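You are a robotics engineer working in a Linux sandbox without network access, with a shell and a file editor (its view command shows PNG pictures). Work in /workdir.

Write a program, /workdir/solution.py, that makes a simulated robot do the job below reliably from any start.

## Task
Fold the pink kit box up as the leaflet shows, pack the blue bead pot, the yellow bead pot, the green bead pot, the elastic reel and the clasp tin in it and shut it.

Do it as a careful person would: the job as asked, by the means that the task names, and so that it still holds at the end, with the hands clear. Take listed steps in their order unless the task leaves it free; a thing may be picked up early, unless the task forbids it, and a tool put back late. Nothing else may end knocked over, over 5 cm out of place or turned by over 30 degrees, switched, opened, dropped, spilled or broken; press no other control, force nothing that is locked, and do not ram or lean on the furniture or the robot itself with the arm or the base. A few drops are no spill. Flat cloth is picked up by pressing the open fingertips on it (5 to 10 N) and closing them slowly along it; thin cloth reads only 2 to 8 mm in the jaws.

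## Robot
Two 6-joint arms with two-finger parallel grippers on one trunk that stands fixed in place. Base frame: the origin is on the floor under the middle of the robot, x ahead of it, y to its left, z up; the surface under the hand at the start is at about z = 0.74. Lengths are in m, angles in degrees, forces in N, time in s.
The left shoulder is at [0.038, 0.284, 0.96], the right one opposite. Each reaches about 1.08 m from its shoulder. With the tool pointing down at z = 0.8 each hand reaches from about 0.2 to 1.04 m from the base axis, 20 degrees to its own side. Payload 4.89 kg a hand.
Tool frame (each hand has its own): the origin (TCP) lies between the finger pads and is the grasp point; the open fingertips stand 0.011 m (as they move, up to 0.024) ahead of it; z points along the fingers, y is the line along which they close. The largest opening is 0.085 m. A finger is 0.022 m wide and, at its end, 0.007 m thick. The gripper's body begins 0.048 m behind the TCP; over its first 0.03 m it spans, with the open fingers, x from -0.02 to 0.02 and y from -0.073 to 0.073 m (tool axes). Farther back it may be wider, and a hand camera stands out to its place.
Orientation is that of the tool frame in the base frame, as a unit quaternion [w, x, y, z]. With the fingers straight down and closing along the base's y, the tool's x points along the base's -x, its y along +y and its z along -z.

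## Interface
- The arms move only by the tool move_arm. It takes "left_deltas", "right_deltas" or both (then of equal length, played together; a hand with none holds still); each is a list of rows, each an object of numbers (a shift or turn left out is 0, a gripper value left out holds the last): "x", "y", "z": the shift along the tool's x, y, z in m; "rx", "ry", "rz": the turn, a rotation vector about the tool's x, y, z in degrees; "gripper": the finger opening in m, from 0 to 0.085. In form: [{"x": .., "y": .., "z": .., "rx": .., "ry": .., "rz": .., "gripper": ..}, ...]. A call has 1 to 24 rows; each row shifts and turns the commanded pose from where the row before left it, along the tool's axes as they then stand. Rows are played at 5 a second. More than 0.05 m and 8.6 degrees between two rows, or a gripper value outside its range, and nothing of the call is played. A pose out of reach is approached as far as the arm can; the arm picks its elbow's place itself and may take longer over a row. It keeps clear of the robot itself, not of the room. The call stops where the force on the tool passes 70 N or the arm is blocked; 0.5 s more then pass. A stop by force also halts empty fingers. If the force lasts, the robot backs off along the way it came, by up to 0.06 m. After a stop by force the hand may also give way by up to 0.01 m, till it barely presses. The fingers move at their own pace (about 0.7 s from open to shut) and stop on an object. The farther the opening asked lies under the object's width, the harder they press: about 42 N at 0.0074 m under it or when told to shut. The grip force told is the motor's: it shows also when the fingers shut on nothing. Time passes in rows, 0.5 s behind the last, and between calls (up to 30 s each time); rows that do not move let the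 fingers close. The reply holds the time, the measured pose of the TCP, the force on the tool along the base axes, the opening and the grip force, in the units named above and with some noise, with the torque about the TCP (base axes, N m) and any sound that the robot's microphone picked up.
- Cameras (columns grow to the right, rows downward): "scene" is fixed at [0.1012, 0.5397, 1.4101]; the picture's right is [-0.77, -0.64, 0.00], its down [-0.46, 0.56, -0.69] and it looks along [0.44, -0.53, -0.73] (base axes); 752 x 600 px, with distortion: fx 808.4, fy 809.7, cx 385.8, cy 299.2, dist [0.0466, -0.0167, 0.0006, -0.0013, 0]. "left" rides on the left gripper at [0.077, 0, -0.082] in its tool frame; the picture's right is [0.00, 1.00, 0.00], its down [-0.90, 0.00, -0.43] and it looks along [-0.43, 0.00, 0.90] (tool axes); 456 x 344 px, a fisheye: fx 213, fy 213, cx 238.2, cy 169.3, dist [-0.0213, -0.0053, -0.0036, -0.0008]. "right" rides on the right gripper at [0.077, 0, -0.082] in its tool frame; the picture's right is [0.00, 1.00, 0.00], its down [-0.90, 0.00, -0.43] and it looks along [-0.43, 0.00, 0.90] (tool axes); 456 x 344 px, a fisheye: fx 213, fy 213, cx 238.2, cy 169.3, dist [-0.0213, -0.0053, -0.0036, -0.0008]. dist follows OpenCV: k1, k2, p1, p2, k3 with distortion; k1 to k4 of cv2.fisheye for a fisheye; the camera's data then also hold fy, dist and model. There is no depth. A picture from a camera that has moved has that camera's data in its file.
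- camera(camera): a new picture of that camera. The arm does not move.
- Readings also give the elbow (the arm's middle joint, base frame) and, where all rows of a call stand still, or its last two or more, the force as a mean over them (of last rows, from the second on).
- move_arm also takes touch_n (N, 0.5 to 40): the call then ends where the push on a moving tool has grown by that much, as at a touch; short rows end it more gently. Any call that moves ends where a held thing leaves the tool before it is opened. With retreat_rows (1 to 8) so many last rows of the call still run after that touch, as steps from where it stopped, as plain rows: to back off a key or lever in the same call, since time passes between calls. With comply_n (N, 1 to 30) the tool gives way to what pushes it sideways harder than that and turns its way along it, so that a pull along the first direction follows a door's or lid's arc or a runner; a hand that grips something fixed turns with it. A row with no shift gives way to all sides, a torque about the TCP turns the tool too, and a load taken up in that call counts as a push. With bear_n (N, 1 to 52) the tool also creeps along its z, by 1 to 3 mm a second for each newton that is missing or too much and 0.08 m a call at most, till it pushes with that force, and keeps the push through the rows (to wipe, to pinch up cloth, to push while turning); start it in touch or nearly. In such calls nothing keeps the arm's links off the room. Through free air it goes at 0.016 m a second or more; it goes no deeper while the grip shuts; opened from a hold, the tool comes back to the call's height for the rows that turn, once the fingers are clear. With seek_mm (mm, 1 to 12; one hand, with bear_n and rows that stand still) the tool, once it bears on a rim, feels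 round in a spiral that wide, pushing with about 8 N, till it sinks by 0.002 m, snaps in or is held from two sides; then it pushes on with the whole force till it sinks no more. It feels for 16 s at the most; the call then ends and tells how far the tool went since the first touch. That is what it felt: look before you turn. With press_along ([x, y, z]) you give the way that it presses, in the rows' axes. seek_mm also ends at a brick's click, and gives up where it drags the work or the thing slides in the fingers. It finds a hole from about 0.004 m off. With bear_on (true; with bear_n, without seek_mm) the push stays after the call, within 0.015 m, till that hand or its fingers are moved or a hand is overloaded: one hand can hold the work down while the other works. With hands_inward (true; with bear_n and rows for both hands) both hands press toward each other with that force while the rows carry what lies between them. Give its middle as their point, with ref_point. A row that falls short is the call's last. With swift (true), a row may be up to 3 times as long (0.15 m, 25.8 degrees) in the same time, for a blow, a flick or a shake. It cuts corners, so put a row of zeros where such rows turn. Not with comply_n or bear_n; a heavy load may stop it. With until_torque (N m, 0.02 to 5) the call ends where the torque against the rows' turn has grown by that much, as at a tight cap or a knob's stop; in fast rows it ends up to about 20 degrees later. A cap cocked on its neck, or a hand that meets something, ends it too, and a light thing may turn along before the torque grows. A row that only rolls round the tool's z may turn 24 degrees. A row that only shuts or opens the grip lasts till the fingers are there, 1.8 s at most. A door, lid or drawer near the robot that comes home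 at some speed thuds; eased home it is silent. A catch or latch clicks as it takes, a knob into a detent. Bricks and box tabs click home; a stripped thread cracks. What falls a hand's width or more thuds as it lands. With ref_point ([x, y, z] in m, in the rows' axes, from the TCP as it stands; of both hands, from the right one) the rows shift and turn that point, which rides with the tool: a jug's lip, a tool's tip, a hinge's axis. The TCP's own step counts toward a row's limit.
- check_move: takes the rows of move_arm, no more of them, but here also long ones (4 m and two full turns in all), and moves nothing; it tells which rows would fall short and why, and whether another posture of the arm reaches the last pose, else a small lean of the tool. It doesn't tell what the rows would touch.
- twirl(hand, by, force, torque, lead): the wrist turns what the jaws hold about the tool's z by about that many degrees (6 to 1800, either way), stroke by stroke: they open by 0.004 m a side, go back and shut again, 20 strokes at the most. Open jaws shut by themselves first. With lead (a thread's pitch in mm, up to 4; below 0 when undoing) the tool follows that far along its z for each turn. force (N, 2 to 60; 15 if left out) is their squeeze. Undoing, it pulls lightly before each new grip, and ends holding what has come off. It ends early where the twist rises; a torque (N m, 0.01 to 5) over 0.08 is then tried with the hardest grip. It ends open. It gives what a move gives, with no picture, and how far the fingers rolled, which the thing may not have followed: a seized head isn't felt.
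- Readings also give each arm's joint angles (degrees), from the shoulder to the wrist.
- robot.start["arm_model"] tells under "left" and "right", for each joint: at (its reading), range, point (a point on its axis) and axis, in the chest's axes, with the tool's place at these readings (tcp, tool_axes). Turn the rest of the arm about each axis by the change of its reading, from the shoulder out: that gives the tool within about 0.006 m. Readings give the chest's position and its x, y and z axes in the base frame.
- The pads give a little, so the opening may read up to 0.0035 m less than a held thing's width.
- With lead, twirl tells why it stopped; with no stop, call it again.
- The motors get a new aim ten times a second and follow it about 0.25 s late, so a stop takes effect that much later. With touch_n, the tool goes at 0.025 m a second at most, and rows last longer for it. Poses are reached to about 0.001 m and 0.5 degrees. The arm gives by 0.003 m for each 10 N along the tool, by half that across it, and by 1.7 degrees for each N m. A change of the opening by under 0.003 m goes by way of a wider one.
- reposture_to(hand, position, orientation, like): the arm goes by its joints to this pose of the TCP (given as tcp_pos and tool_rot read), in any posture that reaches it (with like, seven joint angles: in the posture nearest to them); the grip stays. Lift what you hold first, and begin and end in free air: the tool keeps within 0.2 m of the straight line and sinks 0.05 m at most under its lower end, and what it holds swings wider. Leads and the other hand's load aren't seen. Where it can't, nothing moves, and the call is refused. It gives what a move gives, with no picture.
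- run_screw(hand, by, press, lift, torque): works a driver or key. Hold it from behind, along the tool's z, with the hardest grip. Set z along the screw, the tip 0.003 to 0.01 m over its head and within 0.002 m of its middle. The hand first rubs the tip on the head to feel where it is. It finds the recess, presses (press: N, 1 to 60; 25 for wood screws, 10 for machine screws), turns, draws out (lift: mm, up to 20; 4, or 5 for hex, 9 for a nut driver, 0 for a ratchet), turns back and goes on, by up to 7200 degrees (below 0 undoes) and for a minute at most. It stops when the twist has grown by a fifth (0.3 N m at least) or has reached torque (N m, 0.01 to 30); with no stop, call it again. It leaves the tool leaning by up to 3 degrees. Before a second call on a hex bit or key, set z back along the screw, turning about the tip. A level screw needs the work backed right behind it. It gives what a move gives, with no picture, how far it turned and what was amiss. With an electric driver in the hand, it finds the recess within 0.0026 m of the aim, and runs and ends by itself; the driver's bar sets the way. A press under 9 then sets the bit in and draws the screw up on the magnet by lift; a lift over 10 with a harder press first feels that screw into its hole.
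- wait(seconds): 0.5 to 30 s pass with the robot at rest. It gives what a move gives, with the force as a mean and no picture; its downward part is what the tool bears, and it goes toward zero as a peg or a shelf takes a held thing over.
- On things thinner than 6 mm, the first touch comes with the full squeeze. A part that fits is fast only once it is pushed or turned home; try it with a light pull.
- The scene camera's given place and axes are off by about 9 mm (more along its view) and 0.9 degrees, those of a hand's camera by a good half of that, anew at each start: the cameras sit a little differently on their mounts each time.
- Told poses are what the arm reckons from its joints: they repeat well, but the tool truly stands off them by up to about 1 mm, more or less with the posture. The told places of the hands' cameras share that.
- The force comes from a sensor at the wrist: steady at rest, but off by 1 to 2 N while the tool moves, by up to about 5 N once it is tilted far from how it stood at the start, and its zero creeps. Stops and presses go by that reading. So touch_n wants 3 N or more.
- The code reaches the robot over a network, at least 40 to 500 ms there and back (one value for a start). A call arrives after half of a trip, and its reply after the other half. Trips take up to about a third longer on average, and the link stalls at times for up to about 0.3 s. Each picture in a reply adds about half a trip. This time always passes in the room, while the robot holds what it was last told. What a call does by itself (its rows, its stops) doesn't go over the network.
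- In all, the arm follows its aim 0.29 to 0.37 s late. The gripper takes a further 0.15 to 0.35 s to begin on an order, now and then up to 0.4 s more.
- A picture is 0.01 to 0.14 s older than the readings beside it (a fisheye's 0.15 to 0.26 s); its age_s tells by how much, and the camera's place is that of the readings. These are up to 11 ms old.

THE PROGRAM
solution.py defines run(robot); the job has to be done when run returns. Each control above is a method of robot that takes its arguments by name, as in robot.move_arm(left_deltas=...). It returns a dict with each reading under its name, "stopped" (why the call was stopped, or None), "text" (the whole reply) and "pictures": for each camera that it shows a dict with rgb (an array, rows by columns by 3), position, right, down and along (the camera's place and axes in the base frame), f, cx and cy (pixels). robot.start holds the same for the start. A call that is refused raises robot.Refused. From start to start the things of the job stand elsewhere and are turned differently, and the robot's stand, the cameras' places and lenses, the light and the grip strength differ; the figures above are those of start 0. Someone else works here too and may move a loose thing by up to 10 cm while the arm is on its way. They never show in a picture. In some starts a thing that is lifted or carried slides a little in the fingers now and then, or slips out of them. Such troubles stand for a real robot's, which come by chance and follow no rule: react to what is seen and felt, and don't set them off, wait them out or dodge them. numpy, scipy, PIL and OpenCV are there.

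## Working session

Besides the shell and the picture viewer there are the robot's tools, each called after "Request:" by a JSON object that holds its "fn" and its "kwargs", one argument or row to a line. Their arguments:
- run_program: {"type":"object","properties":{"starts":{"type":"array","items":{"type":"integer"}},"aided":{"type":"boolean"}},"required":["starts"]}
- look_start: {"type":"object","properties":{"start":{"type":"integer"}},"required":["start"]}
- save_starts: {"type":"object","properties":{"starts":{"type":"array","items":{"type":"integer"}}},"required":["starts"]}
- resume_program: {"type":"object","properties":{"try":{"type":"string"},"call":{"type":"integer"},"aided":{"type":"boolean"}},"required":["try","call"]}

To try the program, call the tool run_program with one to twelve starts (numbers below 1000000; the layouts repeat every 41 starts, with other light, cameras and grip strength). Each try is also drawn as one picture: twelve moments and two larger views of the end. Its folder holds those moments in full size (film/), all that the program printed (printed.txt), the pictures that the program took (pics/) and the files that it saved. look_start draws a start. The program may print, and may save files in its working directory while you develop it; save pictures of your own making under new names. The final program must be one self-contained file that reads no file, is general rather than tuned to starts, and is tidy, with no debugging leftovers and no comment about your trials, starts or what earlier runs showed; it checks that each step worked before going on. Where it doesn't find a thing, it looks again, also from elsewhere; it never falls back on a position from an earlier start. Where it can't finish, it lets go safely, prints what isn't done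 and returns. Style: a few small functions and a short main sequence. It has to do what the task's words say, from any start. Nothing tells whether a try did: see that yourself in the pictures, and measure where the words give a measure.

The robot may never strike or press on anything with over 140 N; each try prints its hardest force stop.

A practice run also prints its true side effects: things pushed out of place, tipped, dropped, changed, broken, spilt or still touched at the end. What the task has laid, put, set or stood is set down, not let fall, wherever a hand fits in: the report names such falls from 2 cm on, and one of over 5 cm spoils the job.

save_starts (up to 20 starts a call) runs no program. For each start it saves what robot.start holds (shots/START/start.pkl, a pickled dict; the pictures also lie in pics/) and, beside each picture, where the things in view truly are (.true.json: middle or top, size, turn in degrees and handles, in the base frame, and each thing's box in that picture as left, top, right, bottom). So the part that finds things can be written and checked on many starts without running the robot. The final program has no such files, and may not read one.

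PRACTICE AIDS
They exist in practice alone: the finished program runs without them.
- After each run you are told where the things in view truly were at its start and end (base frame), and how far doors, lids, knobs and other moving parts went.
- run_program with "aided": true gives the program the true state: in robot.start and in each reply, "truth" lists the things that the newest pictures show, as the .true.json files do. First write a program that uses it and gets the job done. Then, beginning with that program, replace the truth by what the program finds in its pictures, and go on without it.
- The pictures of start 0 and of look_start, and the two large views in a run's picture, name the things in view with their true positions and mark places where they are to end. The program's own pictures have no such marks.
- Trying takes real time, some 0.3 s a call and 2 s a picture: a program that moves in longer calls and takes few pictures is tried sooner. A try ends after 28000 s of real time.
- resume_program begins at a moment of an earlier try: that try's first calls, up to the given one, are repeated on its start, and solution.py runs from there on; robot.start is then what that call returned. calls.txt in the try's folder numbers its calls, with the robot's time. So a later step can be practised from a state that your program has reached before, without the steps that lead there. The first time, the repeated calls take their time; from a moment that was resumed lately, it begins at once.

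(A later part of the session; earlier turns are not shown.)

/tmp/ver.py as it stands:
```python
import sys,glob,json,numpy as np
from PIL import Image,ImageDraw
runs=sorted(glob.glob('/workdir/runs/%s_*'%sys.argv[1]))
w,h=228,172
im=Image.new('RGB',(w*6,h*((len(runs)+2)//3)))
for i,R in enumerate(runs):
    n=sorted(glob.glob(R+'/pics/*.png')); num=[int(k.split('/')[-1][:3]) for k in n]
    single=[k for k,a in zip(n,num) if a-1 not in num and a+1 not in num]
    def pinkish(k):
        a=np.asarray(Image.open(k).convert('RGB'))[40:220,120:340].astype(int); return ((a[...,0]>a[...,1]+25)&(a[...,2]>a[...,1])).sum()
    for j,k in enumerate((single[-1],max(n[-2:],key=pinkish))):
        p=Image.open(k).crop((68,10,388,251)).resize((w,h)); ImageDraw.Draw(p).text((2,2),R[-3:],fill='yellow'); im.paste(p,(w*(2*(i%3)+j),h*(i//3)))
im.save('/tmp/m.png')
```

```bash
cd /workdir && python3 /tmp/ver.py 083; ls runs/083_start287 runs/083_start287/pics | tail -30; tail -20 runs/083_start287/calls.txt; cat dev/src/e_steps.py
```

```text
319_right.json
319_right.png
324_right.json
324_right.png
327_right.json
327_right.png
334_left.json
334_left.png
335_right.json
335_right.png
337_left.json
337_left.png
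338_right.json
338_right.png
339_left.json
339_left.png
340_right.json
340_right.png
341_left.json
341_left.png
342_right.json
342_right.png
343_left.json
343_left.png
344_right.json
344_right.png
345_left.json
345_left.png
346_right.json
346_right.png
286 691.2 s move_arm
287 692.6 s move_arm
288 695.6 s move_arm
289 697.3 s move_arm
290 698.7 s move_arm
291 698.9 s camera
292 699.3 s camera
293 703.9 s move_arm
294 704.2 s camera
295 704.5 s camera
296 708.3 s camera
297 708.6 s camera
298 712.3 s camera
299 712.6 s camera
300 716.0 s camera
301 716.4 s camera
302 720.1 s camera
303 720.5 s camera
304 729.9 s move_arm
305 731.7 s move_arm
# ---------------------------------------------------------------- getting ready

def look_round(cell, places, yaws):
    """Pictures from both hands, each over one of two places."""
    places, pictures = sorted(places, key=lambda place: -place[1]), []
    for yaw in yaws:
        cell.travel({hand: tool(place, yaw) for hand, place in zip(HANDS, places)}, dict.fromkeys(HANDS, 0))
        pictures += [cell.picture(hand) for hand in HANDS]
    return pictures


def find_box(cell, mounts=()):
    """Searches the table for the box from high up; gives the pictures that show it."""
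    angles, yaws = {}, np.arange(0, 360, 3)
    if cell.box:
        angles, yaws = cell.box.angles, yaws[cell.box.pose[:2, 0] @ (cos(yaws), sin(yaws)) > cos(50)]
    rough = search_box(angles, yaws, [cell.picture(hand) for hand in HANDS])
    for ahead in (0.5, 0.35, 0.65):
        middle = carry(rough.pose, (-0.05, 0.03, 0.3)) if rough else np.array([ahead, 0, TABLE + 0.3])
        middle[:2] = middle[:2].clip((0.35, -0.15), (0.7, 0.15))
        pictures = look_round(cell, (middle + 0.2 * Y, middle - 0.2 * Y), (110, 250, 180))
        rough = search_box(angles, yaws, pictures)
        box = rough and track_box(rough, pictures, cell.touched, mounts)
        if box:
            cell.box = box
            return pictures
    raise Trouble('the box is not to be seen')


def find_box_again(cell):
    try:
        cell.look(*HANDS, loose=cell.touched)
    except Trouble:
        cell.note_things(find_box(cell))


def survey(cell):
    """Finds the blank, calibrates the hand cameras on it and maps the table."""
    mounts = list(cell.mounts.values())
    pictures = find_box(cell, mounts)
    pictures += look_round(cell, carry(cell.box.pose, [(0, -0.1, 0.13), (0, 0.2, 0.13)]), (180,))
    box = track_box(cell.box, pictures, mounts=mounts)
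    if not box:
        raise Trouble('the blank has moved')
    cell.box, cell.ground = box, Ground(box, pictures)
    cell.note_things(pictures)
    find_things(cell, THINGS)


def find_things(cell, names):
    """Looks from one place after another until these things have been seen."""
    for yaw, ahead in product((180, 120, 240), (0.55, 0.72, 0.38)):
        if not all(name in cell.things for name in names):
            cell.note_things(look_round(cell, [(ahead, y, TABLE + 0.26) for y in (0.2, -0.2)], [yaw]))


def best_move(cell, borne, free, turns):
    """The (x, y, turn) of the box that best puts `borne` on the table and `free` in the clear."""
    box, ground = cell.box, cell.ground
    moves = np.array(list(product(np.arange(-12, 13) / 100, np.arange(-20, 13) / 100, turns)))

    def moved(points, share=1.0):
        (x, y, yaw), (u, v, _) = share * moves.T[..., None], np.transpose(points)
        x, y = x + u * cos(yaw) - v * sin(yaw), y + u * sin(yaw) + v * cos(yaw)
        return carry(box.pose, np.stack([x, y, 0 * x], axis=-1))[..., :2]

    def room(places):
        gaps = [norm(places - pose[:2, 3]) - np.hypot(*THINGS[name]) / 2 - 0.003 * len(cell.failed)
                for name, pose in cell.things.items()]
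        return np.min([ground.read(ground.room, places), places[..., 0] - 0.15, *gaps], axis=(0, 2))

    outline = np.vstack(list(Box(shift(), box.angles).outlines().values()))[::3]
    swept = np.min([room(moved(outline, share)) for share in (0.25, 0.5, 0.75, 1)], axis=0)
    effort = (2 + norm(moves * (20, 20, 0.08)) + crowding(swept + 0.005)) * moves.any(axis=1)
    places = moved(free)
    away = norm(abs(places) - ARM_ROOT[:2])
    reach = np.min([away - 0.28, 0.84 - away, places[..., 0] - 0.185], axis=(0, 2))
    inland = ground.read(ground.inland, moved(borne)).min(axis=1)
    return moves[(crowding(np.array([inland, room(places), reach])).sum(axis=0) + effort).argmin()]


def slide_box(cell, walled, x, y, yaw):
    """Slides the box by its front wall, or under a fingertip while it has none."""
    slide = [shift(x * share, y * share) @ turn(Z, yaw * share) for share in (0, 0, 0.25, 0.5, 0.75, 1, 1)]
    start = tool((0, -0.078, 0.028)) if walled else tool((0, 0.025, 0.005), 0, (0, -3))
    job = cell.begin([start, shift(z=0.05) @ slide[-1] @ start], IN_PLACE, gap=0.035 * walled, touched=FRONT)
    cell.look(job.hand)
    job.land(start)
    if walled:
        job.grip(0)
    job.move([pose @ shift(z=-0.006 * (not walled)) @ start for pose in slide], step=0.008)
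    if walled:
        job.grip(0.035)
    cell.box.pose = cell.box.pose @ slide[-1]
    cell.lift(job.hand)
    cell.look(*HANDS)


def make_room(cell, borne, free):
    """Gets the box to where the next fold can be made."""
    walled = cell.box.angles['inner wall'] > 45
    for _ in range(2):
        move = best_move(cell, borne, free, range(-20, 21, 5) if walled else [0])
        if not move.any():
            return
        slide_box(cell, walled, *move)


# ---------------------------------------------------------------- folding

IN_PLACE = [(shift(), spin) for spin in HALF_TURNS]
FRONT = ('front wall', 'wall top', 'inner wall', 'left front ear', 'right front ear')
COVER = ('back wall', 'lid', 'flap', 'left wing', 'right wing')
ON_FRONT_WALL = np.array([tool((0, -0.0828, 0.053), yaw, (3, -lean))
                          for yaw in range(-135, -44, 15) for lean in (10, 18, 26)])


def finger(x, z, lean=0):
    """A shut hand in a crease's frame, with the near edge of its tip at x and z.

    It is canted a little, so that the tip never drags flat over the table.
    """
    return tool((x, 0, z), 0, (lean, 3), at=(-0.011, 0, TIP))


def at_crease(name, offsets=(0,)):
    return [(PANELS[name].crease @ shift(y=y), spin) for y in offsets for spin in HALF_TURNS]


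def measure(cell, guesses):
    """Looks at which angles these creases rest."""
    cell.box = cell.box.bent(guesses)
    cell.look(*HANDS, loose=list(guesses))
    return cell.box.angles


def confirm(cell, angles, slack=25, about=()):
    """Looks whether creases rest at these `angles`; others are only guessed to be `about` so."""
    seen = measure(cell, {**angles, **dict(about)})
    for name, angle in angles.items():
        if abs(seen[name] - angle) > slack:
            raise Trouble(f'the {name} rests at {seen[name]:.0f} degrees')
    cell.box = cell.box.bent(angles)


def pry_up(job, reach):
    """Lifts a flat panel by its edge: once to loosen it, then till it stands.

    The fingertip first keeps just over the table, so as not to catch on the table's edge.
    """
    outside = finger(reach + 0.011, 0.003)
    stand = [finger((reach - 0.007) * cos(a), reach * (sin(a) - 0.23)) for a in range(15, 61, 5)]
    for bite, z in ((0.009, 0.001), (0.01, 0), (0.012, -0.001)):
        loosen = [finger(reach * cos(a) - bite, reach * sin(a) + z) for a in range(0, 37, 3)]
        job.move([finger(reach + 0.004, z), *loosen], step=0.003)
        job.move([finger(reach + 0.009, 0.4 * reach), outside, outside], step=0.008)
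        if job.push([finger(reach + 0.002, 0.001)] + stand + [finger(-0.008, 0.72 * reach)], step=0.005) > 1.8:
            return
        job.move([finger(reach + 0.011, 0.8 * reach), outside, outside], step=0.008)
    raise Trouble('the card does not come up')


def fold_up(cell, name, overbend, dwell, rest):
    """Bends a side, a wing or the flap so far over that it springs back to `rest`."""
    crease, reach = PANELS[name].crease, PANELS[name].reach
    bend = [finger(0.73 * reach * cos(a) - 0.002, 0.73 * reach * sin(a)) for a in np.linspace(60, overbend, 9)]
    job = cell.begin_held([finger(reach + 0.011, 0.003), bend[3], bend[-1]], at_crease(name, (0, -0.02, 0.02)),
                          cell.holds(carry(crease, grid([-0.11], (-0.03, 0, 0.03)))),
                          touched=[name], stages=[{name: 90}, {name: overbend}])
    if cell.box.angles[name] < 50:
        pry_up(job, reach)
    else:
        job.move([finger(reach, 0.6 * reach)] + bend[:4], step=0.008)
    job.move(bend[4:])
    if dwell:
        cell.arms.wait(dwell)
    job.move(bend[::-1] + [finger(0.8 * reach, 0.7 * reach)], step=0.01)
    cell.lift(*HANDS)
    confirm(cell, {name: rest}, about={ear: -17 for ear, panel in PANELS.items() if panel.parent == name})


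def fold_ear(cell, side, end):
    """Sweeps an ear round into the box, then nudges its side upright again."""
    name, sx, sy = f'{side} {end} ear', SIDES[side], ENDS[end]

    def orbit(angle, radius=0.046, z=0.011):
        place = sx * (0.08 - radius * sin(angle)), sy * (0.078 + radius * cos(angle)), z
        lean = sx * np.interp(angle, (-38, -5, 20, 90), (0, 12, 12, 0)), sy * np.interp(angle, (-20, 45), (0, 10))
        return tool(place, 90, lean)

    def nudge(x, z=0.035):
        return tool((sx * x, sy * 0.055, z), 90, (0, sy * 6))

    outside = orbit(-50, 0.059 + 0.004 * len(cell.failed))
    sweep = [orbit(a) for a in np.linspace(-20, 149, 16)]
    job = cell.begin_held([outside, orbit(0), orbit(45), orbit(90), sweep[-1], nudge(0.087), nudge(0.112)],
                          [(shift(), turn(Z, spin)) for spin in range(0, 360, 30)],
                          cell.holds(grid((-0.025, 0, 0.025), [-sy * 0.035])), touched=[f'{side} side', name])
    job.move(sweep)
    job.move(sweep[:5:-1] + [orbit(45, z=HOVER)])
    if end == 'front':
        job.move([nudge(0.112, 0.075)] * 2 + [nudge(0.112)] * 2 + [nudge(0.1)] + [nudge(0.087)] * 6
                 + [nudge(0.095), nudge(0.11), nudge(0.11, HOVER)], step=0.03)
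    confirm(cell, {f'{side} side': 86, name: 88})


def lift_front(cell):
    """Kinks the front strip's end up, gets a finger under it, stands it up and curls it over."""
    outside = finger(0.1155, 0.003)
    kink = [finger(0.05 + np.interp(a, (0, 12), (0.05, 0.0475)) * cos(a), 0.051 * sin(a) + 0.0005)
            for a in range(0, 46, 3)]
    stand = [finger((0.101 - 0.011 * sin(a)) * cos(a), (0.101 - 0.011 * sin(a)) * sin(a) + 0.001)
             for a in (*range(0, 30, 3), *range(30, 91, 6))]
    curl = [finger(-0.021 * sin(a), 0.052 + 0.019 * cos(a)) for a in range(0, 81, 10)]
    curl += [finger(-0.055, 0.052), finger(-0.052, 0.03)]
    job = cell.begin_held([outside, stand[12], stand[-1], curl[-1]], at_crease('front wall'),
                          cell.holds([(0, 0.045, 0)]), touched=FRONT)
    job.move([finger(0.109, 0.0005), *kink], step=0.003)
    job.move([finger(0.112, 0.022), outside, outside], step=0.006)
    job.move(stand, step=0.012)
    job.move(curl, step=0.007)
    job.move([finger(-0.052, 0.06), finger(0.02, 0.11), finger(0.08, 0.12)], step=0.012)
    if measure(cell, {'front wall': 48, 'wall top': 48, 'inner wall': 20})['front wall'] < 20:
        raise Trouble('the front wall has not come up')


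def roll_front(cell):
    """Rolls the inner wall over the front ears and clicks its tabs into the floor."""
    gap = 0.045

    def jaws(y, z, lean=0, side=-1):
        """An open hand across the front wall, with its outer or its inner fingertip at y and z."""
        return tool((0, y, z), 0, (0, lean), at=(0, -side * gap / 2, 0.0212))

    wall = [jaws(-0.185, 0.047, -12), jaws(-0.125, 0.033, -30), jaws(-0.11, 0.033, -30), jaws(-0.084, 0.043, -30)]
    over = [jaws(-0.084, 0.043, lean) for lean in range(-25, 1, 5)]
    inside, astride = [jaws(y, 0.005, 3, 1) for y in (-0.054, -0.062)], jaws(-0.1, 0.018)
    job = cell.begin_held([*wall, over[-1], inside[0]], IN_PLACE, cell.holds([(0, 0.045, 0)]), 0.016,
                          gap=gap, touched=FRONT)
    job.move(wall, step=0.008)
    job.move(over)
    job.move([jaws(-0.086, 0.03), astride], step=0.004)
    for home in (-0.084, -0.086, -0.088):
        job.move(inside + [jaws(home, z, 3, 1) for z in (0.012, 0.012, 0.012, 0.004)], step=0.003)
        job.move([astride], step=0.006)
        if cell.arms.clicks >= 2:
            break
    cell.lift(job.hand)
    cell.box = cell.box.bent(dict(zip(FRONT, (89.5, 82, 97, 90, 90))))
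    if cell.arms.clicks < 2:
        confirm(cell, {'front wall': 89.5}, slack=15)


def crease_back_wall(cell):
    """Lifts the cover by its flap, so that a finger fits under it afterwards."""
    def pinch(angle, z=0.018):
        pull, lean = 0.002 * min(angle / 10, 1), 14 + angle / 6
        return PANELS['back wall'].folded(angle) @ tool((0, 0.2846 + z * sin(lean) + pull, z * cos(lean)), 0, (0, lean))

    job = cell.begin_held([pinch(max(cell.box.angles['back wall'], 0)), pinch(48)], IN_PLACE, ON_FRONT_WALL, 0.007,
                          gap=0.04, touched=COVER)
    if not 0.0007 < job.grip(0) < 0.008:
        raise Trouble('the fingers missed the flap')
    job.move([pinch(a) for a in (*np.linspace(max(cell.box.angles['back wall'], 3), 48, 11), *[48] * 12)])
    job.move([pinch(a) for a in range(45, 19, -5)])
    job.grip(0.04)
    job.move([pinch(20, 0.07), shift(z=0.03) @ pinch(20, 0.07)])
    if measure(cell, {'back wall': 14, 'lid': 0, 'flap': 72})['back wall'] < 6:
        raise Trouble('the back wall has fallen flat again')


def hook(angle):
    """A finger under the far end of the lid, with the cover raised by this angle."""
    return finger(0.18 * cos(angle), 0.18 * sin(angle), np.interp(angle, (15, 80), (32, 10)))


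def swing_cover_up(cell, then=(), stages=()):
    """Hooks a finger under the lid and stands the back wall upright."""
    swing = [hook(a) for a in np.linspace(np.clip(cell.box.angles['back wall'] - 20, 5.5, 30), 90, 20)]
    job = cell.begin_held([shift(0.05) @ swing[0], swing[10], swing[-1], *then],
                          at_crease('back wall', (0, -0.03, 0.03)), ON_FRONT_WALL, 0.007,
                          touched=COVER, stages=stages)
    job.move(swing[:1], step=0.008)
    job.move(swing)
    return job


def raise_back_wall(cell):
    job = swing_cover_up(cell)
    cell.arms.wait(10)
    job.move([hook(a) for a in range(85, 29, -5)] + [shift(0.05) @ hook(30)])
    confirm(cell, {'back wall': 37, 'lid': 0})


def shut(cell):
    """Lowers the lid, tucks its flap behind the front wall and presses it home."""
    def on_lid(angle):
        return finger(0.002 * sin(angle) - 0.11 * cos(angle), 0.051 + 0.11 * sin(angle) + 0.002 * cos(angle),
                      np.clip(angle, 0, 15))

    job = swing_cover_up(cell, [on_lid(43), on_lid(13)], [{'back wall': 90, 'lid': 47}])
    cell.box = cell.box.bent({'back wall': 45, 'lid': 15})      # where the cover would spring back to
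    job.move([on_lid(a) for a in (85, 75, 65, 57, 50, 43)], step=0.012, touch_n=10)
    stand = shift(z=0.01) @ np.linalg.inv(cell.box.pose) @ cell.arms.aim[cell.holder]
    tucker, cell.holder = Job(cell, cell.holder, shift(), stand), None
    tucker.move([shift(0, -0.008, 0.004)] * 2 + [shift(y=-0.045)], step=0.017)
    job.move([on_lid(a) for a in (37, 32, 27, 21)], step=0.007, touch_n=10)
    tucker.move([shift(y=0.004)], step=0.005)
    if job.push([on_lid(12)], step=0.004) > 9:
        raise Trouble('the flap has caught on the front wall')
    cell.arms.move({tucker.hand: tucker.path([shift(y=-0.025), shift(0, -0.07, 0.06)])}, step=0.03)
    if job.push([on_lid(-1)], step=0.003) > 12:
        raise Trouble('something keeps the lid from going down')
    cell.arms.wait(10)
    job.move([shift(z=0.025) @ on_lid(-1)], step=0.003)
    cell.lift(*HANDS, height=0.15)
    cell.box = cell.box.bent({'back wall': 88, 'flap': 87})
    if measure(cell, {'lid': 92})['lid'] < 80:
        raise Trouble('the lid has sprung open')


# ---------------------------------------------------------------- packing

def grasp(width, z=0.002):
    """The hand on a thing that stands at the origin."""
    return tool((0, 0, z), at=(0, 0, np.interp(width, (0.02, 0.04, 0.06), (0.0237, 0.0219, 0.0185))))


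def lower(job, pose):
    """Lowers the hand till it bears on something; gives how far above the pose that is."""
    arms, (down,) = job.cell.arms, job.path([pose])
    job.move([shift(z=0.025) @ pose] * 3, step=0.03)
    arms.settle([job.hand])
    arms.move({job.hand: [down]}, step=0.003, touch_n=4)
    return (arms.pose(job.hand) - down)[2, 3]


def free_places(cell, depth):
    """Where the next thing may go: the middle, else beside it, before or behind it, or anywhere."""
    middle = shift(0, 0.004, CARD)
    choices = [[middle @ turn(Z, yaw) for yaw in (0, 45, 90, 135)]]
    choices += [[middle @ turn(Z, yaw) @ shift(0.025 + depth / 2) for yaw in pair]
                for pair in ((0, 180), (90, 270))]
    choices += [[shift(*step) @ place for step in grid(*[np.arange(-2, 3) * 0.021] * 2)
                 for place in choices[0]]]
    for places in choices:
        for pose in cell.packed.values():
            places = [place for place in places if norm((place - pose)[:2, 3]) > 0.022 + depth / 2]
        if places:
            return [place @ half for place in places for half in HALF_TURNS]
    raise Trouble('no place in the box is free')


def reach_for(cell, name, places):
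    """Brings an open hand over the thing, in a grasp that suits one of the `places`."""
    width = THINGS[name][0]
    yaws = range(0, 360, 180 if name == 'clasp tin' else 20)
    tilts = [shift(z=-0.011 * abs(sin(tilt))) @ turn(Y, tilt, 0.022 * Z) for tilt in (0, -20, 20, -38, 38)]
    placings = [cell.paths([grasp(width)], product(places, [tilt])) for tilt in tilts]
    obstacles = cell.obstacles([name])
    later = {hand: [cell.rate(hand, paths, width, obstacles)[0].min() for paths in placings] * len(yaws)
             for hand in HANDS}
    planned = None
    for _ in range(4):
        find_things(cell, [name])
        if name not in cell.things:
            raise Trouble(f'the {name} is not to be seen')
        before, planned = planned, cell.things.pop(name)
        frame = np.linalg.inv(cell.box.pose) @ planned
        ways = [(frame @ turn(Z, yaw), tilt) for yaw in yaws for tilt in tilts]
        job = cell.begin([grasp(width)], ways, gap=width + 0.022, hands=later)
        seen = cell.note_things([cell.picture(job.hand)]).get(name, before)
        if seen is not None and norm((seen - planned)[:3, 3]) < 0.012:
            break
    else:
        raise Trouble(f'the {name} is not where it seemed to be')
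    twist = np.degrees(np.arctan(planned[:3, 1] @ seen[:3, 0] / (planned[:3, 0] @ seen[:3, 0] + 1e-9)))
    job.frame = np.linalg.inv(cell.box.pose) @ shift(*(seen - planned)[:3, 3]) @ cell.box.pose @ job.frame
    job.frame = job.frame @ turn(Z, twist * (name == 'clasp tin'))
    cell.things.pop(name, None)
    return job


def draw_out(cell, frame):
    """Draws a thing that the jaws cannot get round into the open; gives its new frame."""
    moves, shares = grid(*[np.arange(-5, 6) / 100] * 2), np.array([[0.25], [0.5], [0.75], [1]])
    places = carry(cell.box.pose @ frame, shares[..., None] * moves)[..., :2]
    room = np.minimum(cKDTree(cell.obstacles().data[:, :2]).query(places)[0],
                      cell.ground.read(cell.ground.inland, places))
    move = shift(*moves[(room + 0.05 * (1 - shares)).min(axis=0).argmax()])
    tops = pressing([Z * (THING_HEIGHT - 0.003)], (10, 20, 30))
    job = cell.begin([shift(), move], [(frame, top) for top in tops])
    press = shift(z=lower(job, shift()) - 0.0015)
    job.move([press] * 2 + [move @ press] * 3, step=0.005)
    return frame @ move


def take(job, name):
    """Grips the thing round its side, or by its faces if it lies on edge; gives the opening."""
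    job.land(grasp(THINGS[name][0]))
    for width in (THINGS[name][0], THING_HEIGHT):
        held = job.grip(width - 0.012)
        if abs(held + 0.001 - width) < 0.005:
            return held
    raise Trouble(f'the fingers missed the {name}')


def bring(cell, name, fetch, places):
    """Carries the thing to one of the places and gives that; failing that, takes it back."""
    def slipped():
        return cell.arms.opening(hand) < held - 0.006

    hand, width, held = fetch.hand, THINGS[name][0], take(fetch, name)
    back = lifted(cell.arms.aim[hand])
    try:
        ways = [(place, fetch.spin) for place in places]
        job = cell.begin([grasp(width)], ways, gap=cell.arms.gap[hand], hands={hand: 0})
        cell.look(hand)
        if lower(job, grasp(width, 0)) > THING_HEIGHT - 0.002 or slipped():
            raise Trouble(f'the {name} does not come down where it should')
    except Trouble:
        if slipped():
            raise Trouble(f'the {name} has slipped out') from None
        cell.lift(hand)
        cell.travel({hand: back})
        lower(fetch, grasp(width, 0))
        raise
    job.grip(held + 0.008)
    cell.lift(hand)
    picture = cell.picture(hand)
    top = carry(cell.box.pose @ job.frame, grid(*[(-0.008, 0, 0.008)] * 2) + Z * THING_HEIGHT)
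    if sample(picture.pink, picture.pixels(top)[None]).mean() > 0.7:
        raise Trouble(f'the {name} is not in its place')
    return job.frame


def pack(cell, name):
    """Puts the thing in the box; one that has fallen in among the others stays there."""
    width, depth = THINGS[name]
    places = free_places(cell, depth)
    fetch = reach_for(cell, name, places)
    if len(cell.failed) > 3 or cell.fits(fetch, grasp(width)):
        place = bring(cell, name, fetch, places)
    else:
        place = draw_out(cell, fetch.frame)
    if abs(place[:2, 3]).max() > 0.07:
        cell.things[name] = cell.box.pose @ place
        raise Trouble(f'the {name} first had to be drawn into the open')
    cell.things.pop(name, None)
    cell.packed[name] = place


# ---------------------------------------------------------------- the job

def steps():
    """The job in order, as (what it achieves, the room it needs, function, arguments)."""
    floor = [*grid((-0.05, 0.05), (-0.05, 0.06)), (0, -0.09, 0), (0, 0.13, 0)]
    yield 'blank found', None, survey, ()
    for side, sx in SIDES.items():
        yield f'{side} side up', (floor, [(0.154 * sx, 0, 0)]), fold_up, (f'{side} side', 152, 15, 88)
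    for (end, sy), (side, sx) in product(ENDS.items(), SIDES.items()):
        room = floor, [(0.128 * sx, 0.115 * sy, 0), (0.135 * sx, 0.14 * sy, 0)]
        yield f'{side} {end} ear in', room, fold_ear, (side, end)
    yield 'front wall up', (floor, grid((-0.02, 0.02), (-0.21, -0.24))), lift_front, ()
    yield 'inner wall rolled over', None, roll_front, ()
    for side, sx in SIDES.items():
        room = [*floor, (0.04 * sx, 0.2, 0)], [(0.14 * sx, 0.22, 0)]
        yield f'{side} wing in', room, fold_up, (f'{side} wing', 150, 15, 90)
    room = [*floor, (0, 0.18, 0)], grid([0], (-0.12, 0.36, 0.465))
    yield 'flap in', room, fold_up, ('flap', 141, 0, 74)
    yield 'back wall creased', None, crease_back_wall, ()
    yield 'back wall up', room, raise_back_wall, ()
    for name in THINGS:
        yield f'{name} packed', None, pack, (name,)
    yield 'lid shut', (floor, grid([0], (-0.16, 0.33))), shut, ()


def let_go(cell):
    """Opens any hand that grips something and lifts both hands clear."""
    arms = cell.arms
    for hand in HANDS:
        if arms.opening(hand) > arms.gap[hand] + 0.0007:
            arms.move({hand: [arms.aim[hand]]}, gaps={hand: np.clip(arms.opening(hand) + 0.012, 0.045, 0.085)})
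    cell.lift(*HANDS, height=0.22)


def park(cell):
    cell.lift(*HANDS)
    cell.travel({hand: parked(hand) for hand in HANDS})


def attempt(cell, goal, room, step, arguments):
    """Does a step, taking a fresh look and trying again where it goes wrong."""
    cell.failed = []
    for tries in range(6):
        try:
            if tries and cell.ground:
                find_box_again(cell)
            if room:
                make_room(cell, *room)
            step(cell, *arguments)
            return True
        except (Trouble, cell.arms.robot.Refused) as trouble:
            print(f'{goal}: {trouble}')
            cell.failed.append(cell.job)
            let_go(cell)
    return False


def run(robot):
    cell = Cell(robot)
    to_do = list(steps())
    while to_do and attempt(cell, *to_do[0]):
        del to_do[0]
    attempt(cell, 'hands clear', None, park, ())
    print('Not done: ' + ', '.join(goal for goal, *_ in to_do) if to_do else 'The box is packed and shut.')
```

View /workdir/runs/083_start287/film.png

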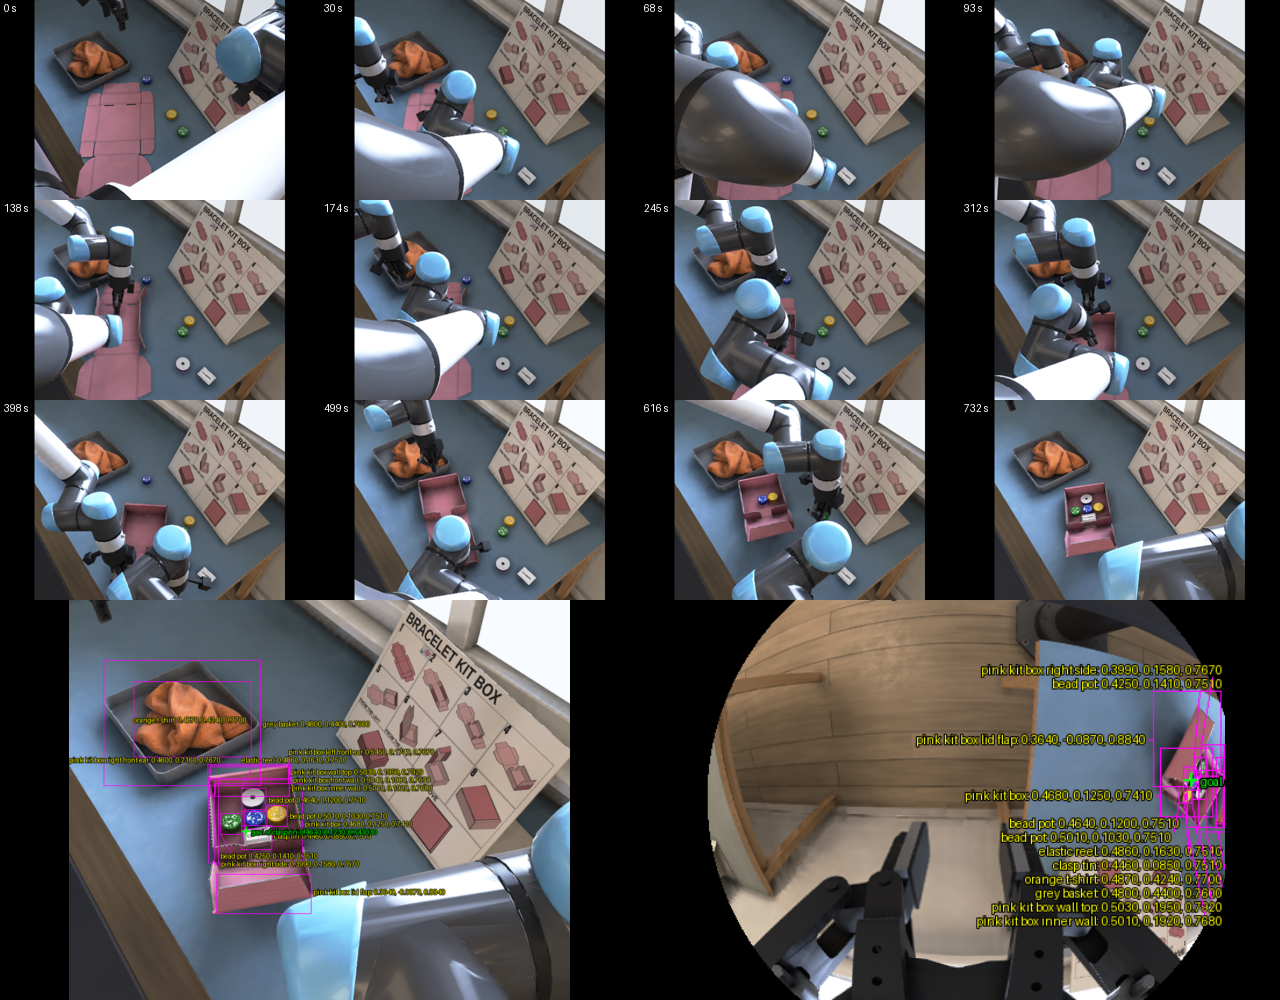

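```bash
cd /workdir && cat dev/src/d_cell.py
```

```text
# ---------------------------------------------------------------- planning

TRUNK = np.array([(x, y / 50, z) for y in range(-25, 26) for x, z in ((.15, .76), (.15, .8), (.11, .8))])
HALF_TURNS = [turn(Z, 0), turn(Z, 180)]


def crowding(clearance):
    """The cost of passing something this closely."""
    return 20 * np.exp(-np.maximum(clearance, -0.05) / 0.007)


def pressing(points, leans=(20, 30, 40)):
    """All the ways for a shut hand to stand on one of the points."""
    poses = []
    for lean in [(0, 0)] + [(k * cos(to), k * sin(to)) for k in leans for to in range(0, 360, 30)]:
        for yaw in range(0, 360, 30):
            up = tool((0, 0, 0), yaw, lean)[2, :2].round(2)
            poses.append(tool((0, 0, 0), yaw, lean, at=(*(-np.sign(up) * (0.011, 0.006)), TIP)))
    return np.concatenate([shift(*point) @ poses for point in points])


class Job:
    """A hand at work in a frame that rides on the box."""

    def __init__(self, cell, hand, frame, spin):
        self.cell, self.hand, self.frame, self.spin = cell, hand, frame, spin

    def path(self, poses):
        return [self.cell.box.pose @ self.frame @ pose @ self.spin for pose in poses]

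    def move(self, poses, **options):
        self.cell.arms.follow({self.hand: self.path(poses)}, **options)

    def push(self, poses, **options):
        """Moves, stands still and gives the force that the hand then meets."""
        self.move(poses + poses[-1:] * 3, **options)
        return self.cell.arms.load(self.hand)

    def land(self, pose):
        self.cell.arms.land({self.hand: self.path([pose])[0]})

    def grip(self, gap):
        arms = self.cell.arms
        arms.move({self.hand: [arms.aim[self.hand]]}, gaps={self.hand: gap})
        return arms.opening(self.hand)


class Cell:
    """The robot and what it knows of the box, the things and the table."""

    def __init__(self, robot):
        self.arms = Arms(robot)
        self.mounts = {hand: np.zeros(6) for hand in HANDS}
        self.box = self.ground = self.holder = self.job = None
        self.things, self.packed, self.touched, self.failed = {}, {}, (), []

    def picture(self, hand):
        arms = self.arms
        picture = Picture(arms.robot.camera(camera=hand)['pictures'][hand], self.mounts[hand])
        fingers = hand_balls(arms.opening(hand))[:10]
        picture.blot_out(carry(arms.pose(hand), fingers[:, :3]), fingers[:, 3])
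        return picture

    def note_things(self, pictures):
        """Keeps the best view of each thing."""
        finds = [find for picture in pictures
                 for find in spot_things(picture, self.box, self.packed.values()).items()]
        seen = {}
        for name, (pose, _) in sorted(finds, key=lambda find: find[1][1]):
            if name not in (*seen, *self.packed) and self.may_stand(name, pose[:3, 3]):
                seen[name] = self.things[name] = pose
        return seen

    def may_stand(self, name, place):
        """Whether the place is on the table and not taken by something else."""
        ground = self.ground
        if ground and ground.read(np.minimum(ground.room, ground.inland), [[place]]) < 0:
            return False
        return all(norm(pose[:3, 3] - place) > 0.02 for own, pose in self.things.items() if own != name)

    def look(self, *hands, loose=()):
        """Brings the box and the things up to date."""
        pictures = [self.picture(hand) for hand in hands]
        box = track_box(self.box, pictures, loose)
        if not box:
            raise Trouble('the box does not look as it should')
        if len(hands) > 1 or abs(box.outlines()['floor'] - self.box.outlines()['floor']).max() > 0.015:
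            self.box = box      # one camera alone tells only a clear move from noise
        self.note_things(pictures)

    def holds(self, points):
        """The ways to press on those of the box's points that the table bears."""
        inland = self.ground.read(self.ground.inland, carry(self.box.pose, points)[None])[0]
        return pressing(np.asarray(points)[inland >= min(0.015, inland.max())] + Z * CARD)

    def obstacles(self, without=(), stages=()):
        """All that a hand must not touch, with the box as it is and as it will be."""
        points = [TRUNK] + ([self.ground.clutter] if self.ground else [])
        if self.box:
            points += [self.box.bent(angles).raised(without) for angles in ({}, *stages)]
        rim = [(0.022 * cos(a), 0.022 * sin(a), THING_HEIGHT) for a in range(0, 360, 30)]
        points += [carry(pose, rim) for name, pose in self.things.items() if name not in without]
        points += [carry(self.box.pose @ pose, rim) for pose in self.packed.values()]
        return cKDTree(np.vstack(points))

    def paths(self, keys, ways):
        """For each way: the key poses, with the way down to them and up again."""
        paths = [Job(self, None, *way).path(keys) for way in ways]
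        return np.array([[lifted(path[0]), *path, lifted(path[-1])] for path in paths])

    def rate(self, hand, paths, gap, obstacles):
        """The cost of each of the paths for this hand, with its balls."""
        centres, radii, spare = arm_balls(hand, paths, gap)
        clearance = obstacles.query(centres, distance_upper_bound=0.12)[0] - radii
        cost = crowding(clearance).max(axis=1).sum(axis=-1) / 2 + crowding(1.5 * spare.min(axis=1))
        cost += 4 * (1 + paths[:, 0, 2, 2])
        return cost + rows_between(hand, self.arms.aim[hand], paths[:, 0]) / 15, centres, radii

    def fits(self, job, pose):
        """Whether there is room for the hand, as open as it is, at this pose."""
        centres, radii, _ = arm_balls(job.hand, np.array(job.path([pose])), self.arms.gap[job.hand])
        return (self.obstacles().query(centres)[0] - radii).min() > -0.002

    def stands(self, hand, holds, stages):
        """Where the other hand might be meanwhile: the best poses with costs and balls."""
        aim = self.arms.aim[hand]
        if holds is None:
            poses = between(hand, lifted(aim), parked(hand), np.linspace(0, 1, 7))
        else:
            poses = np.array([aim] * (hand == self.holder) + list(self.box.pose @ holds))
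        cost, centres, radii = self.rate(hand, poses[:, None], 0, self.obstacles((), stages))
        cost[0] -= 3 * (hand == self.holder)
        best = np.argsort(cost)[:500]
        return poses[best], cost[best], centres[best, 0], radii

    def choose(self, keys, ways, holds, gap, touched, stages, hands):
        """The hand and the way that do the key poses best, and the other hand's pose."""
        paths, obstacles, options = self.paths(keys, ways), self.obstacles(touched), []
        for hand, later_cost in hands.items():
            cost, centres, radii = self.rate(hand, paths, gap, obstacles)
            cost += later_cost
            poses, extra, others, their_radii = self.stands(other(hand), holds, stages)
            for index in np.argsort(cost)[:6]:
                apart = cdist(others.reshape(-1, 3), centres[index].reshape(-1, 3)) - np.tile(radii, len(keys) + 2)
                apart = (apart.min(axis=1).reshape(len(poses), -1) - their_radii).min(axis=1)
                total = cost[index] + extra + crowding(apart - 0.04 * (holds is None))
                total += 8 * sum(job.hand == hand and np.allclose((job.frame, job.spin), ways[index], atol=0.01)
                                 for job in self.failed if job)
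                options.append((total.min(), hand, ways[index], poses[total.argmin()]))
        total, *best = min(options, key=lambda option: option[0])
        if total > 200:
            raise Trouble('there is no room for the hands')
        return best

    def route_cost(self, paths, obstacles, gaps):
        """How much closer to anything the hands come on the way than at its ends."""
        balls = {hand: arm_balls(hand, np.array(paths.get(hand, [self.arms.aim[hand]])), gaps[hand])
                 for hand in HANDS}
        (left, radii, _), (right, _, _) = balls.values()
        clearances = [(norm(left[:, :, None] - right[:, None]) - radii - radii[:, None]).min(axis=(1, 2))]
        clearances += [(obstacles.query(balls[hand][0], distance_upper_bound=0.12)[0] - radii).min(axis=1)
                       for hand in paths]
        clearances += [balls[hand][2] + 0.02 for hand in paths]
        costs = crowding(np.array(np.broadcast_arrays(*clearances)) - 0.01)
        return (costs.max(axis=1) - costs[:, [0, -1]].max(axis=1)).sum()

    def travel(self, goals, gaps=()):
        """Takes hands through free air to their goals, by a detour if need be."""
        aim, obstacles = self.arms.aim, self.obstacles()
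        stops = {hand: {'a': aim[hand], 'A': lifted(aim[hand], 0.26), 'P': parked(hand),
                        'G': lifted(goal, 0.26), 'g': goal} for hand, goal in goals.items()}
        routes = []
        for codes in product(('aggg', 'aagg', 'aaag', 'aAGg', 'aPPg', 'aPGg', 'aAPg'), repeat=len(goals)):
            paths = {hand: [aim[hand]] for hand in goals}
            for leg in range(3):
                ends = {hand: (stops[hand][code[leg]], stops[hand][code[leg + 1]])
                        for hand, code in zip(goals, codes)}
                count = int(max(rows_between(hand, *ends[hand]) for hand in goals) + 0.999)
                for hand in goals:
                    paths[hand].extend(between(hand, *ends[hand], np.linspace(0, 1, count + 1)[1:]))
            risk = self.route_cost(paths, obstacles, {**self.arms.gap, **dict(gaps)})
            routes.append((risk + len(paths[hand]) / 10, paths))
            if risk < 0.5 and len(routes) == 1:
                break
        paths = min(routes, key=lambda route: route[0])[1]
        self.arms.follow({hand: path[1:] + [goals[hand]] * 2 for hand, path in paths.items()}, gaps=gaps)

    def lift(self, *hands, height=HOVER):
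        """Takes hands straight up to where they pass over the walls."""
        aim, holder = self.arms.aim, self.holder
        if holder in hands:
            self.holder = None
            if carry(aim[holder], Z * TIP)[2] > TABLE + 0.03:     # do not scrape over a wall's edge
                self.arms.move({holder: [aim[holder] @ shift(z=-0.016)]})
        paths = {hand: [lifted(aim[hand], height)] for hand in hands
                 if lifted(aim[hand], height)[2, 3] > aim[hand][2, 3] + 0.002}
        if paths:
            self.arms.move(paths, step=0.03)

    def begin(self, keys, ways, holds=None, gap=0.0, touched=(), stages=(), hands=None):
        """Brings a hand over the first key pose, the other over a hold or out of the way.

        A way is a frame on the box with a spin of the tool.  `touched` names what
        the working hand may touch, and `stages` the folds that the box will go through.
        `hands` gives those that may work, each with what its ways will cost later on.
        """
        if self.holder and not self.still_holds(holds):
            self.lift(*HANDS)
        hand, way, stand = self.choose(keys, ways, holds, gap, touched, stages, hands or dict.fromkeys(HANDS, 0))
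        job, helper = Job(self, hand, *way), other(hand)
        self.job, self.touched = job, touched
        goals, gaps = {hand: lifted(job.path(keys)[0]), helper: lifted(stand)}, {hand: gap, helper: 0}
        if np.allclose(stand, self.arms.aim[helper]):
            del goals[helper]
        self.lift(*goals)
        self.travel(goals, {hand: gaps[hand] for hand in goals if gaps[hand] != self.arms.gap[hand]})
        return job

    def begin_held(self, keys, ways, holds, press=0.013, **options):
        """Sets a hand down at the first key pose, with the other pressing on one of the holds."""
        job = self.begin(keys, ways, holds, **options)
        self.look(*HANDS)
        if self.holder:
            job.land(keys[0])
            return job
        helper, holds = other(job.hand), self.box.pose @ holds
        hold = holds[abs(holds - self.arms.aim[helper])[:, :2].sum(axis=(1, 2)).argmin()]
        self.arms.land({job.hand: job.path(keys)[0], helper: shift(z=0.004) @ hold})
        self.holder = helper
        self.arms.follow({helper: [shift(z=-press) @ hold] * 3}, step=0.004)
        if self.arms.load(helper) < 1200 * press:
            raise Trouble('the holding hand does not bear on the card')
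        return job

    def still_holds(self, holds):
        """Whether the holding hand stands about where one of the holds is."""
        if holds is None:
            return False
        tips = (self.box.pose @ holds @ shift(z=TIP))[:, :3, 3]
        return norm(tips - carry(self.arms.aim[self.holder], Z * TIP)).min() < 0.02


def other(hand):
    return 'right' if hand == 'left' else 'left'


def lifted(pose, height=HOVER):
    """The pose, raised until the fingertips are at least this far over the table."""
    return shift(z=max(0.0, TABLE + height - carry(pose, Z * TIP)[2])) @ pose
```

```bash
cd /workdir && cat dev/src/c_arm.py; cat dev/mk.py; ls dev; cat dev/mockall.sh
```

```text
# ---------------------------------------------------------------- the arms

ARM_ROOT = np.array([0.06, 0.42, 0.96])


def arm_axes(hand, wrist, along):
    """For wrist centres and tool directions: the arm's root, its plane and its wrist axis."""
    side = HANDS[hand]
    root = ARM_ROOT * (1, side, 1)
    away = (wrist - root)[..., :2]
    pan = np.arctan2(away[..., 1], away[..., 0]) + side * np.arcsin(0.134 / norm(away).clip(0.14))
    ahead = np.stack([np.cos(pan), np.sin(pan), 0 * pan], axis=-1)
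    outward = side * np.cross(Z, ahead)
    return root, ahead, outward, side * unit(np.cross(along, outward))


def wrist_of(poses):
    return poses[..., :3, 3] - 0.242 * poses[..., :3, 2]


def roll_of(hand, poses):
    """The angle of the last joint."""
    x, along = poses[..., :3, 0], poses[..., :3, 2]
    zero = -arm_axes(hand, wrist_of(poses), along)[3]
    return np.degrees(np.arctan2((np.cross(zero, x) * along).sum(-1), (zero * x).sum(-1)))


def between(hand, start, end, shares):
    """Poses on the way from start to end, with the last joint staying in its range."""
    shares = np.asarray(shares)[:, None]
    poses = start + shares[..., None] * (end - start)
    along = poses[:, :3, 2] = unit(poses[:, :3, 2])
    zero = -arm_axes(hand, wrist_of(poses), along)[3]
    roll = (1 - shares) * roll_of(hand, start) + shares * roll_of(hand, end)
    poses[:, :3, 0] = cos(roll) * zero + sin(roll) * np.cross(along, zero)
    poses[:, :3, 1] = np.cross(along, poses[:, :3, 0])
    return poses


def rows_between(hand, start, ends):
    """How many rows the way to each end takes at travelling speed."""
    tilt = np.degrees(norm(ends[..., :3, 2] - start[:3, 2]))
    roll = roll_of(hand, ends) - roll_of(hand, start)
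    return np.hypot(norm(ends[..., :3, 3] - start[:3, 3]) / 0.04, np.hypot(tilt, roll) / 7.5)


def hand_balls(gap):
    """The hand as balls (x, y, z, radius) in the tool frame."""
    balls = [(0, side * y, height, radius) for side in (-1, 1) for y, height, radius in (
        (gap / 2 + .001, .01, .01), (gap / 2 + .001, .028, .01), (.45 * gap + .016, .058, .017),
        (.2 * gap + .045, .082, .017), (.1 * gap + .04, .105, .018))]
    balls += [(0, 0, .085, .02), (0, 0, .125, .038), (0, 0, .165, .04), (0, 0, .215, .042),
              (.077, 0, .105, .021), (.055, 0, .13, .016), (-.045, 0, .14, .022)]
    return np.array(balls) * (1, 1, -1, 1) + (0, 0, TIP, 0)


def arm_balls(hand, poses, gap):
    """Hand and arm as balls for each pose: centres, radii, and the reach to spare."""
    wrist = wrist_of(poses)
    root, ahead, outward, axis = arm_axes(hand, wrist, poses[..., :3, 2])
    bend = wrist - 0.1 * axis
    far, high = ((bend - root) * ahead).sum(-1), (bend - root)[..., 2]
    span = np.hypot(far, high)
    rise = np.arctan2(high, far) + np.arccos(((.425 ** 2 + span ** 2 - .392 ** 2) / (.85 * span)).clip(-1, 1))
    elbow = root + 0.425 * (np.cos(rise)[..., None] * ahead + np.sin(rise)[..., None] * Z)
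    joints = [wrist, bend, bend + .127 * outward, elbow, elbow - .138 * outward, root - .138 * outward]
    own = hand_balls(gap)
    centres = [poses[..., :3, :3] @ ball[:3] + poses[..., :3, 3] for ball in own]
    radii = list(own[:, 3])
    for a, b, count, radius in zip(joints, joints[1:], (2, 3, 7, 2, 5), (.064, .064, .06, .07, .06)):
        centres += [a + (b - a) * k / count for k in range(count)]
        radii += [radius] * count
    from_trunk = poses[..., 0, 3] - 0.06 * (poses[..., 0, 2] + abs(poses[..., 0, 1])) - 0.185
    spare = np.min([(168 - abs(roll_of(hand, poses))) / 600, 0.8 - span, span - 0.16, far - 0.06, from_trunk], axis=0)
    return np.stack(centres, axis=-2), np.array(radii), spare


def parked(hand):
    return tool((0.4, 0.42 * HANDS[hand], TABLE + 0.3), 180)


class Arms:
    """Moves the hands through poses in the base frame and keeps their readings."""

    def __init__(self, robot):
        self.robot, self.reading = robot, dict(robot.start)
        self.aim = {hand: self.pose(hand) for hand in HANDS}
        self.gap = dict.fromkeys(HANDS, 0.085)
        self.tare = dict.fromkeys(HANDS, 0.0)
        self.clicks = 0

    def pose(self, hand):
        pose = shift(*self.reading[f'{hand}_tcp_pos'])
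        pose[:3, :3] = Rotation.from_quat(np.roll(self.reading[f'{hand}_tool_rot'], -1)).as_matrix()
        return pose

    def force(self, hand):
        return np.array(self.reading.get(f'{hand}_mean force') or self.reading[f'{hand}_wrist_force'])

    def load(self, hand):
        return norm(self.force(hand) - self.tare[hand])

    def opening(self, hand):
        return self.reading[f'{hand}_finger_gap']

    def miss(self, hands):
        return max(norm((self.pose(hand) - self.aim[hand])[:3, 3]) for hand in hands)

    def rows(self, paths, step):
        """Cuts paths of equally many poses into rows of at most `step` metres."""
        rows, now = {hand: [] for hand in paths}, dict(self.aim)
        for poses in zip(*paths.values()):
            moves = [np.linalg.inv(now[hand]) @ pose for hand, pose in zip(paths, poses)]
            spins = [Rotation.from_matrix(move[:3, :3]).as_rotvec(degrees=True) for move in moves]
            count = 1 + int(max(max(norm(move[:3, 3]) for move in moves) / step, norm(spins).max() / 8.5))
            for hand, move, spin in zip(paths, moves, spins):
                for k in range(count):
                    values = *(move[:3, 3] @ turn(spin, k / count)[:3, :3]), *spin
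                    rows[hand].append({key: float(value) / count for key, value
                                       in zip(('x', 'y', 'z', 'rx', 'ry', 'rz'), values)})
            now.update(zip(paths, poses))
        return rows

    def move(self, paths, step=0.049, gaps=(), **options):
        """Plays the paths together; gives False where the hands did not get to their ends."""
        rows = self.rows(paths, step)
        for hand, gap in dict(gaps).items():
            rows[hand][0]['gripper'] = self.gap[hand] = float(gap)
        short = False
        for first in range(0, len(next(iter(rows.values()))), 24):
            chunk = {f'{hand}_deltas': own[first:first + 24] for hand, own in rows.items()}
            self.reading = self.robot.move_arm(**chunk, **options)
            self.clicks += self.reading['text'].count('click')
            short = short or 'out of reach' in self.reading['text']
            if self.reading['stopped']:
                self.aim_here(HANDS)
                return False
        self.aim.update({hand: path[-1] for hand, path in paths.items()})
        return not short or self.aim_here(paths) < 0.015

    def aim_here(self, hands):
        """Takes the hands' places for their aims; gives how far off those were."""
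        miss = self.miss(hands)
        self.aim.update({hand: self.pose(hand) for hand in hands})
        return miss

    def follow(self, paths, **options):
        if not self.move(paths, **options):
            raise Trouble(self.reading['stopped'] or 'the arm does not reach that far')

    def settle(self, hands):
        """Zeroes the force of hands that rest in free air, and any drift of their aim."""
        if self.miss(hands) > 0.003:
            self.wait(1)
            self.aim_here(hands)
        self.tare.update({hand: self.force(hand) for hand in hands})

    def land(self, poses):
        """Takes hands straight down to their poses, feeling their way over the last of it."""
        self.follow({hand: [shift(z=0.022) @ pose] * 3 for hand, pose in poses.items()}, step=0.03)
        self.settle(poses)
        self.follow({hand: [pose] for hand, pose in poses.items()}, step=0.005, touch_n=15)

    def wait(self, seconds):
        self.reading = self.robot.wait(seconds=seconds)


"""mk.py [until=GOAL] [from=GOAL run=NNN] [final=1] [X=python]"""
import sys,glob,base64,pickle,zlib,os
a=dict(x.split('=',1) for x in sys.argv[1:])
src='\n\n'.join(open(f).read().strip('\n')+'\n' for f in sorted(glob.glob('/workdir/dev/src/*.py')))
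if not a.get('final'):
    src=src.replace("        if total > ","        COST[0] = total\n        if total > ")
    state='';call=0
    if 'from' in a:
        R=glob.glob('/workdir/runs/%s'%a['run'])[0]
        raw=open('%s/state_%s.pk'%(R,a['from'].replace(' ','_')),'rb').read();state=base64.b64encode(raw).decode()
        call=pickle.loads(zlib.decompress(raw))['call'];print('resume',os.path.basename(R),'call',call)
    src+='\nUNTIL=%r;SKIP=[%r];CALL0=%d;STATE=%r\n'%(a.get('until'),a.get('from'),call,state)+open('/workdir/dev/dbg.py').read()
    if 'X' in a: src+='\n'+(open(a['X']).read() if os.path.exists(a['X']) else a['X'])+'\n'
open(a.get('out','/workdir/solution.py'),'w').write(src);compile(src,'s','exec')
cam.py
dbg.py
e.py
e27.py
e36.py
e39.py
final_069.py
final_074.py
final_078.py
final_080.py
final_083.py
gview.py
last.sh
lay.py
lib0.py
log.sh
m.png
m2.png
mk.py
mock.py
mockall.sh
mont.py
p1.py
rp.py
src
src_042
src_049
src_052
src_062
src_064
src_068
src_069
src_074
src_078
src_080
sum.sh
t_blob.py
t_it.py
t_items.py
t_looks.py
t_pose.py
t_see.py
t_spot.py
t_things.py
x_drop.py
x_pry.py
x_rel.py
x_shut.py
x_tab.py
export OMP_NUM_THREADS=1; cd /workdir; (python3 dev/mock.py $(seq 0 19) > /tmp/a.txt 2>&1 & python3 dev/mock.py $(seq 20 39) > /tmp/b.txt 2>&1; wait); cat /tmp/a.txt /tmp/b.txt | sed 's/ cpu [0-9]*//; s/ bead pot packed//g; s/right /R/g; s/left /L/g; s/ t [0-9]*//; s/inner wall rolled over/roll/; s/back wall /bw/g; s/ ear in/ear/g' | cut -c1-260
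```

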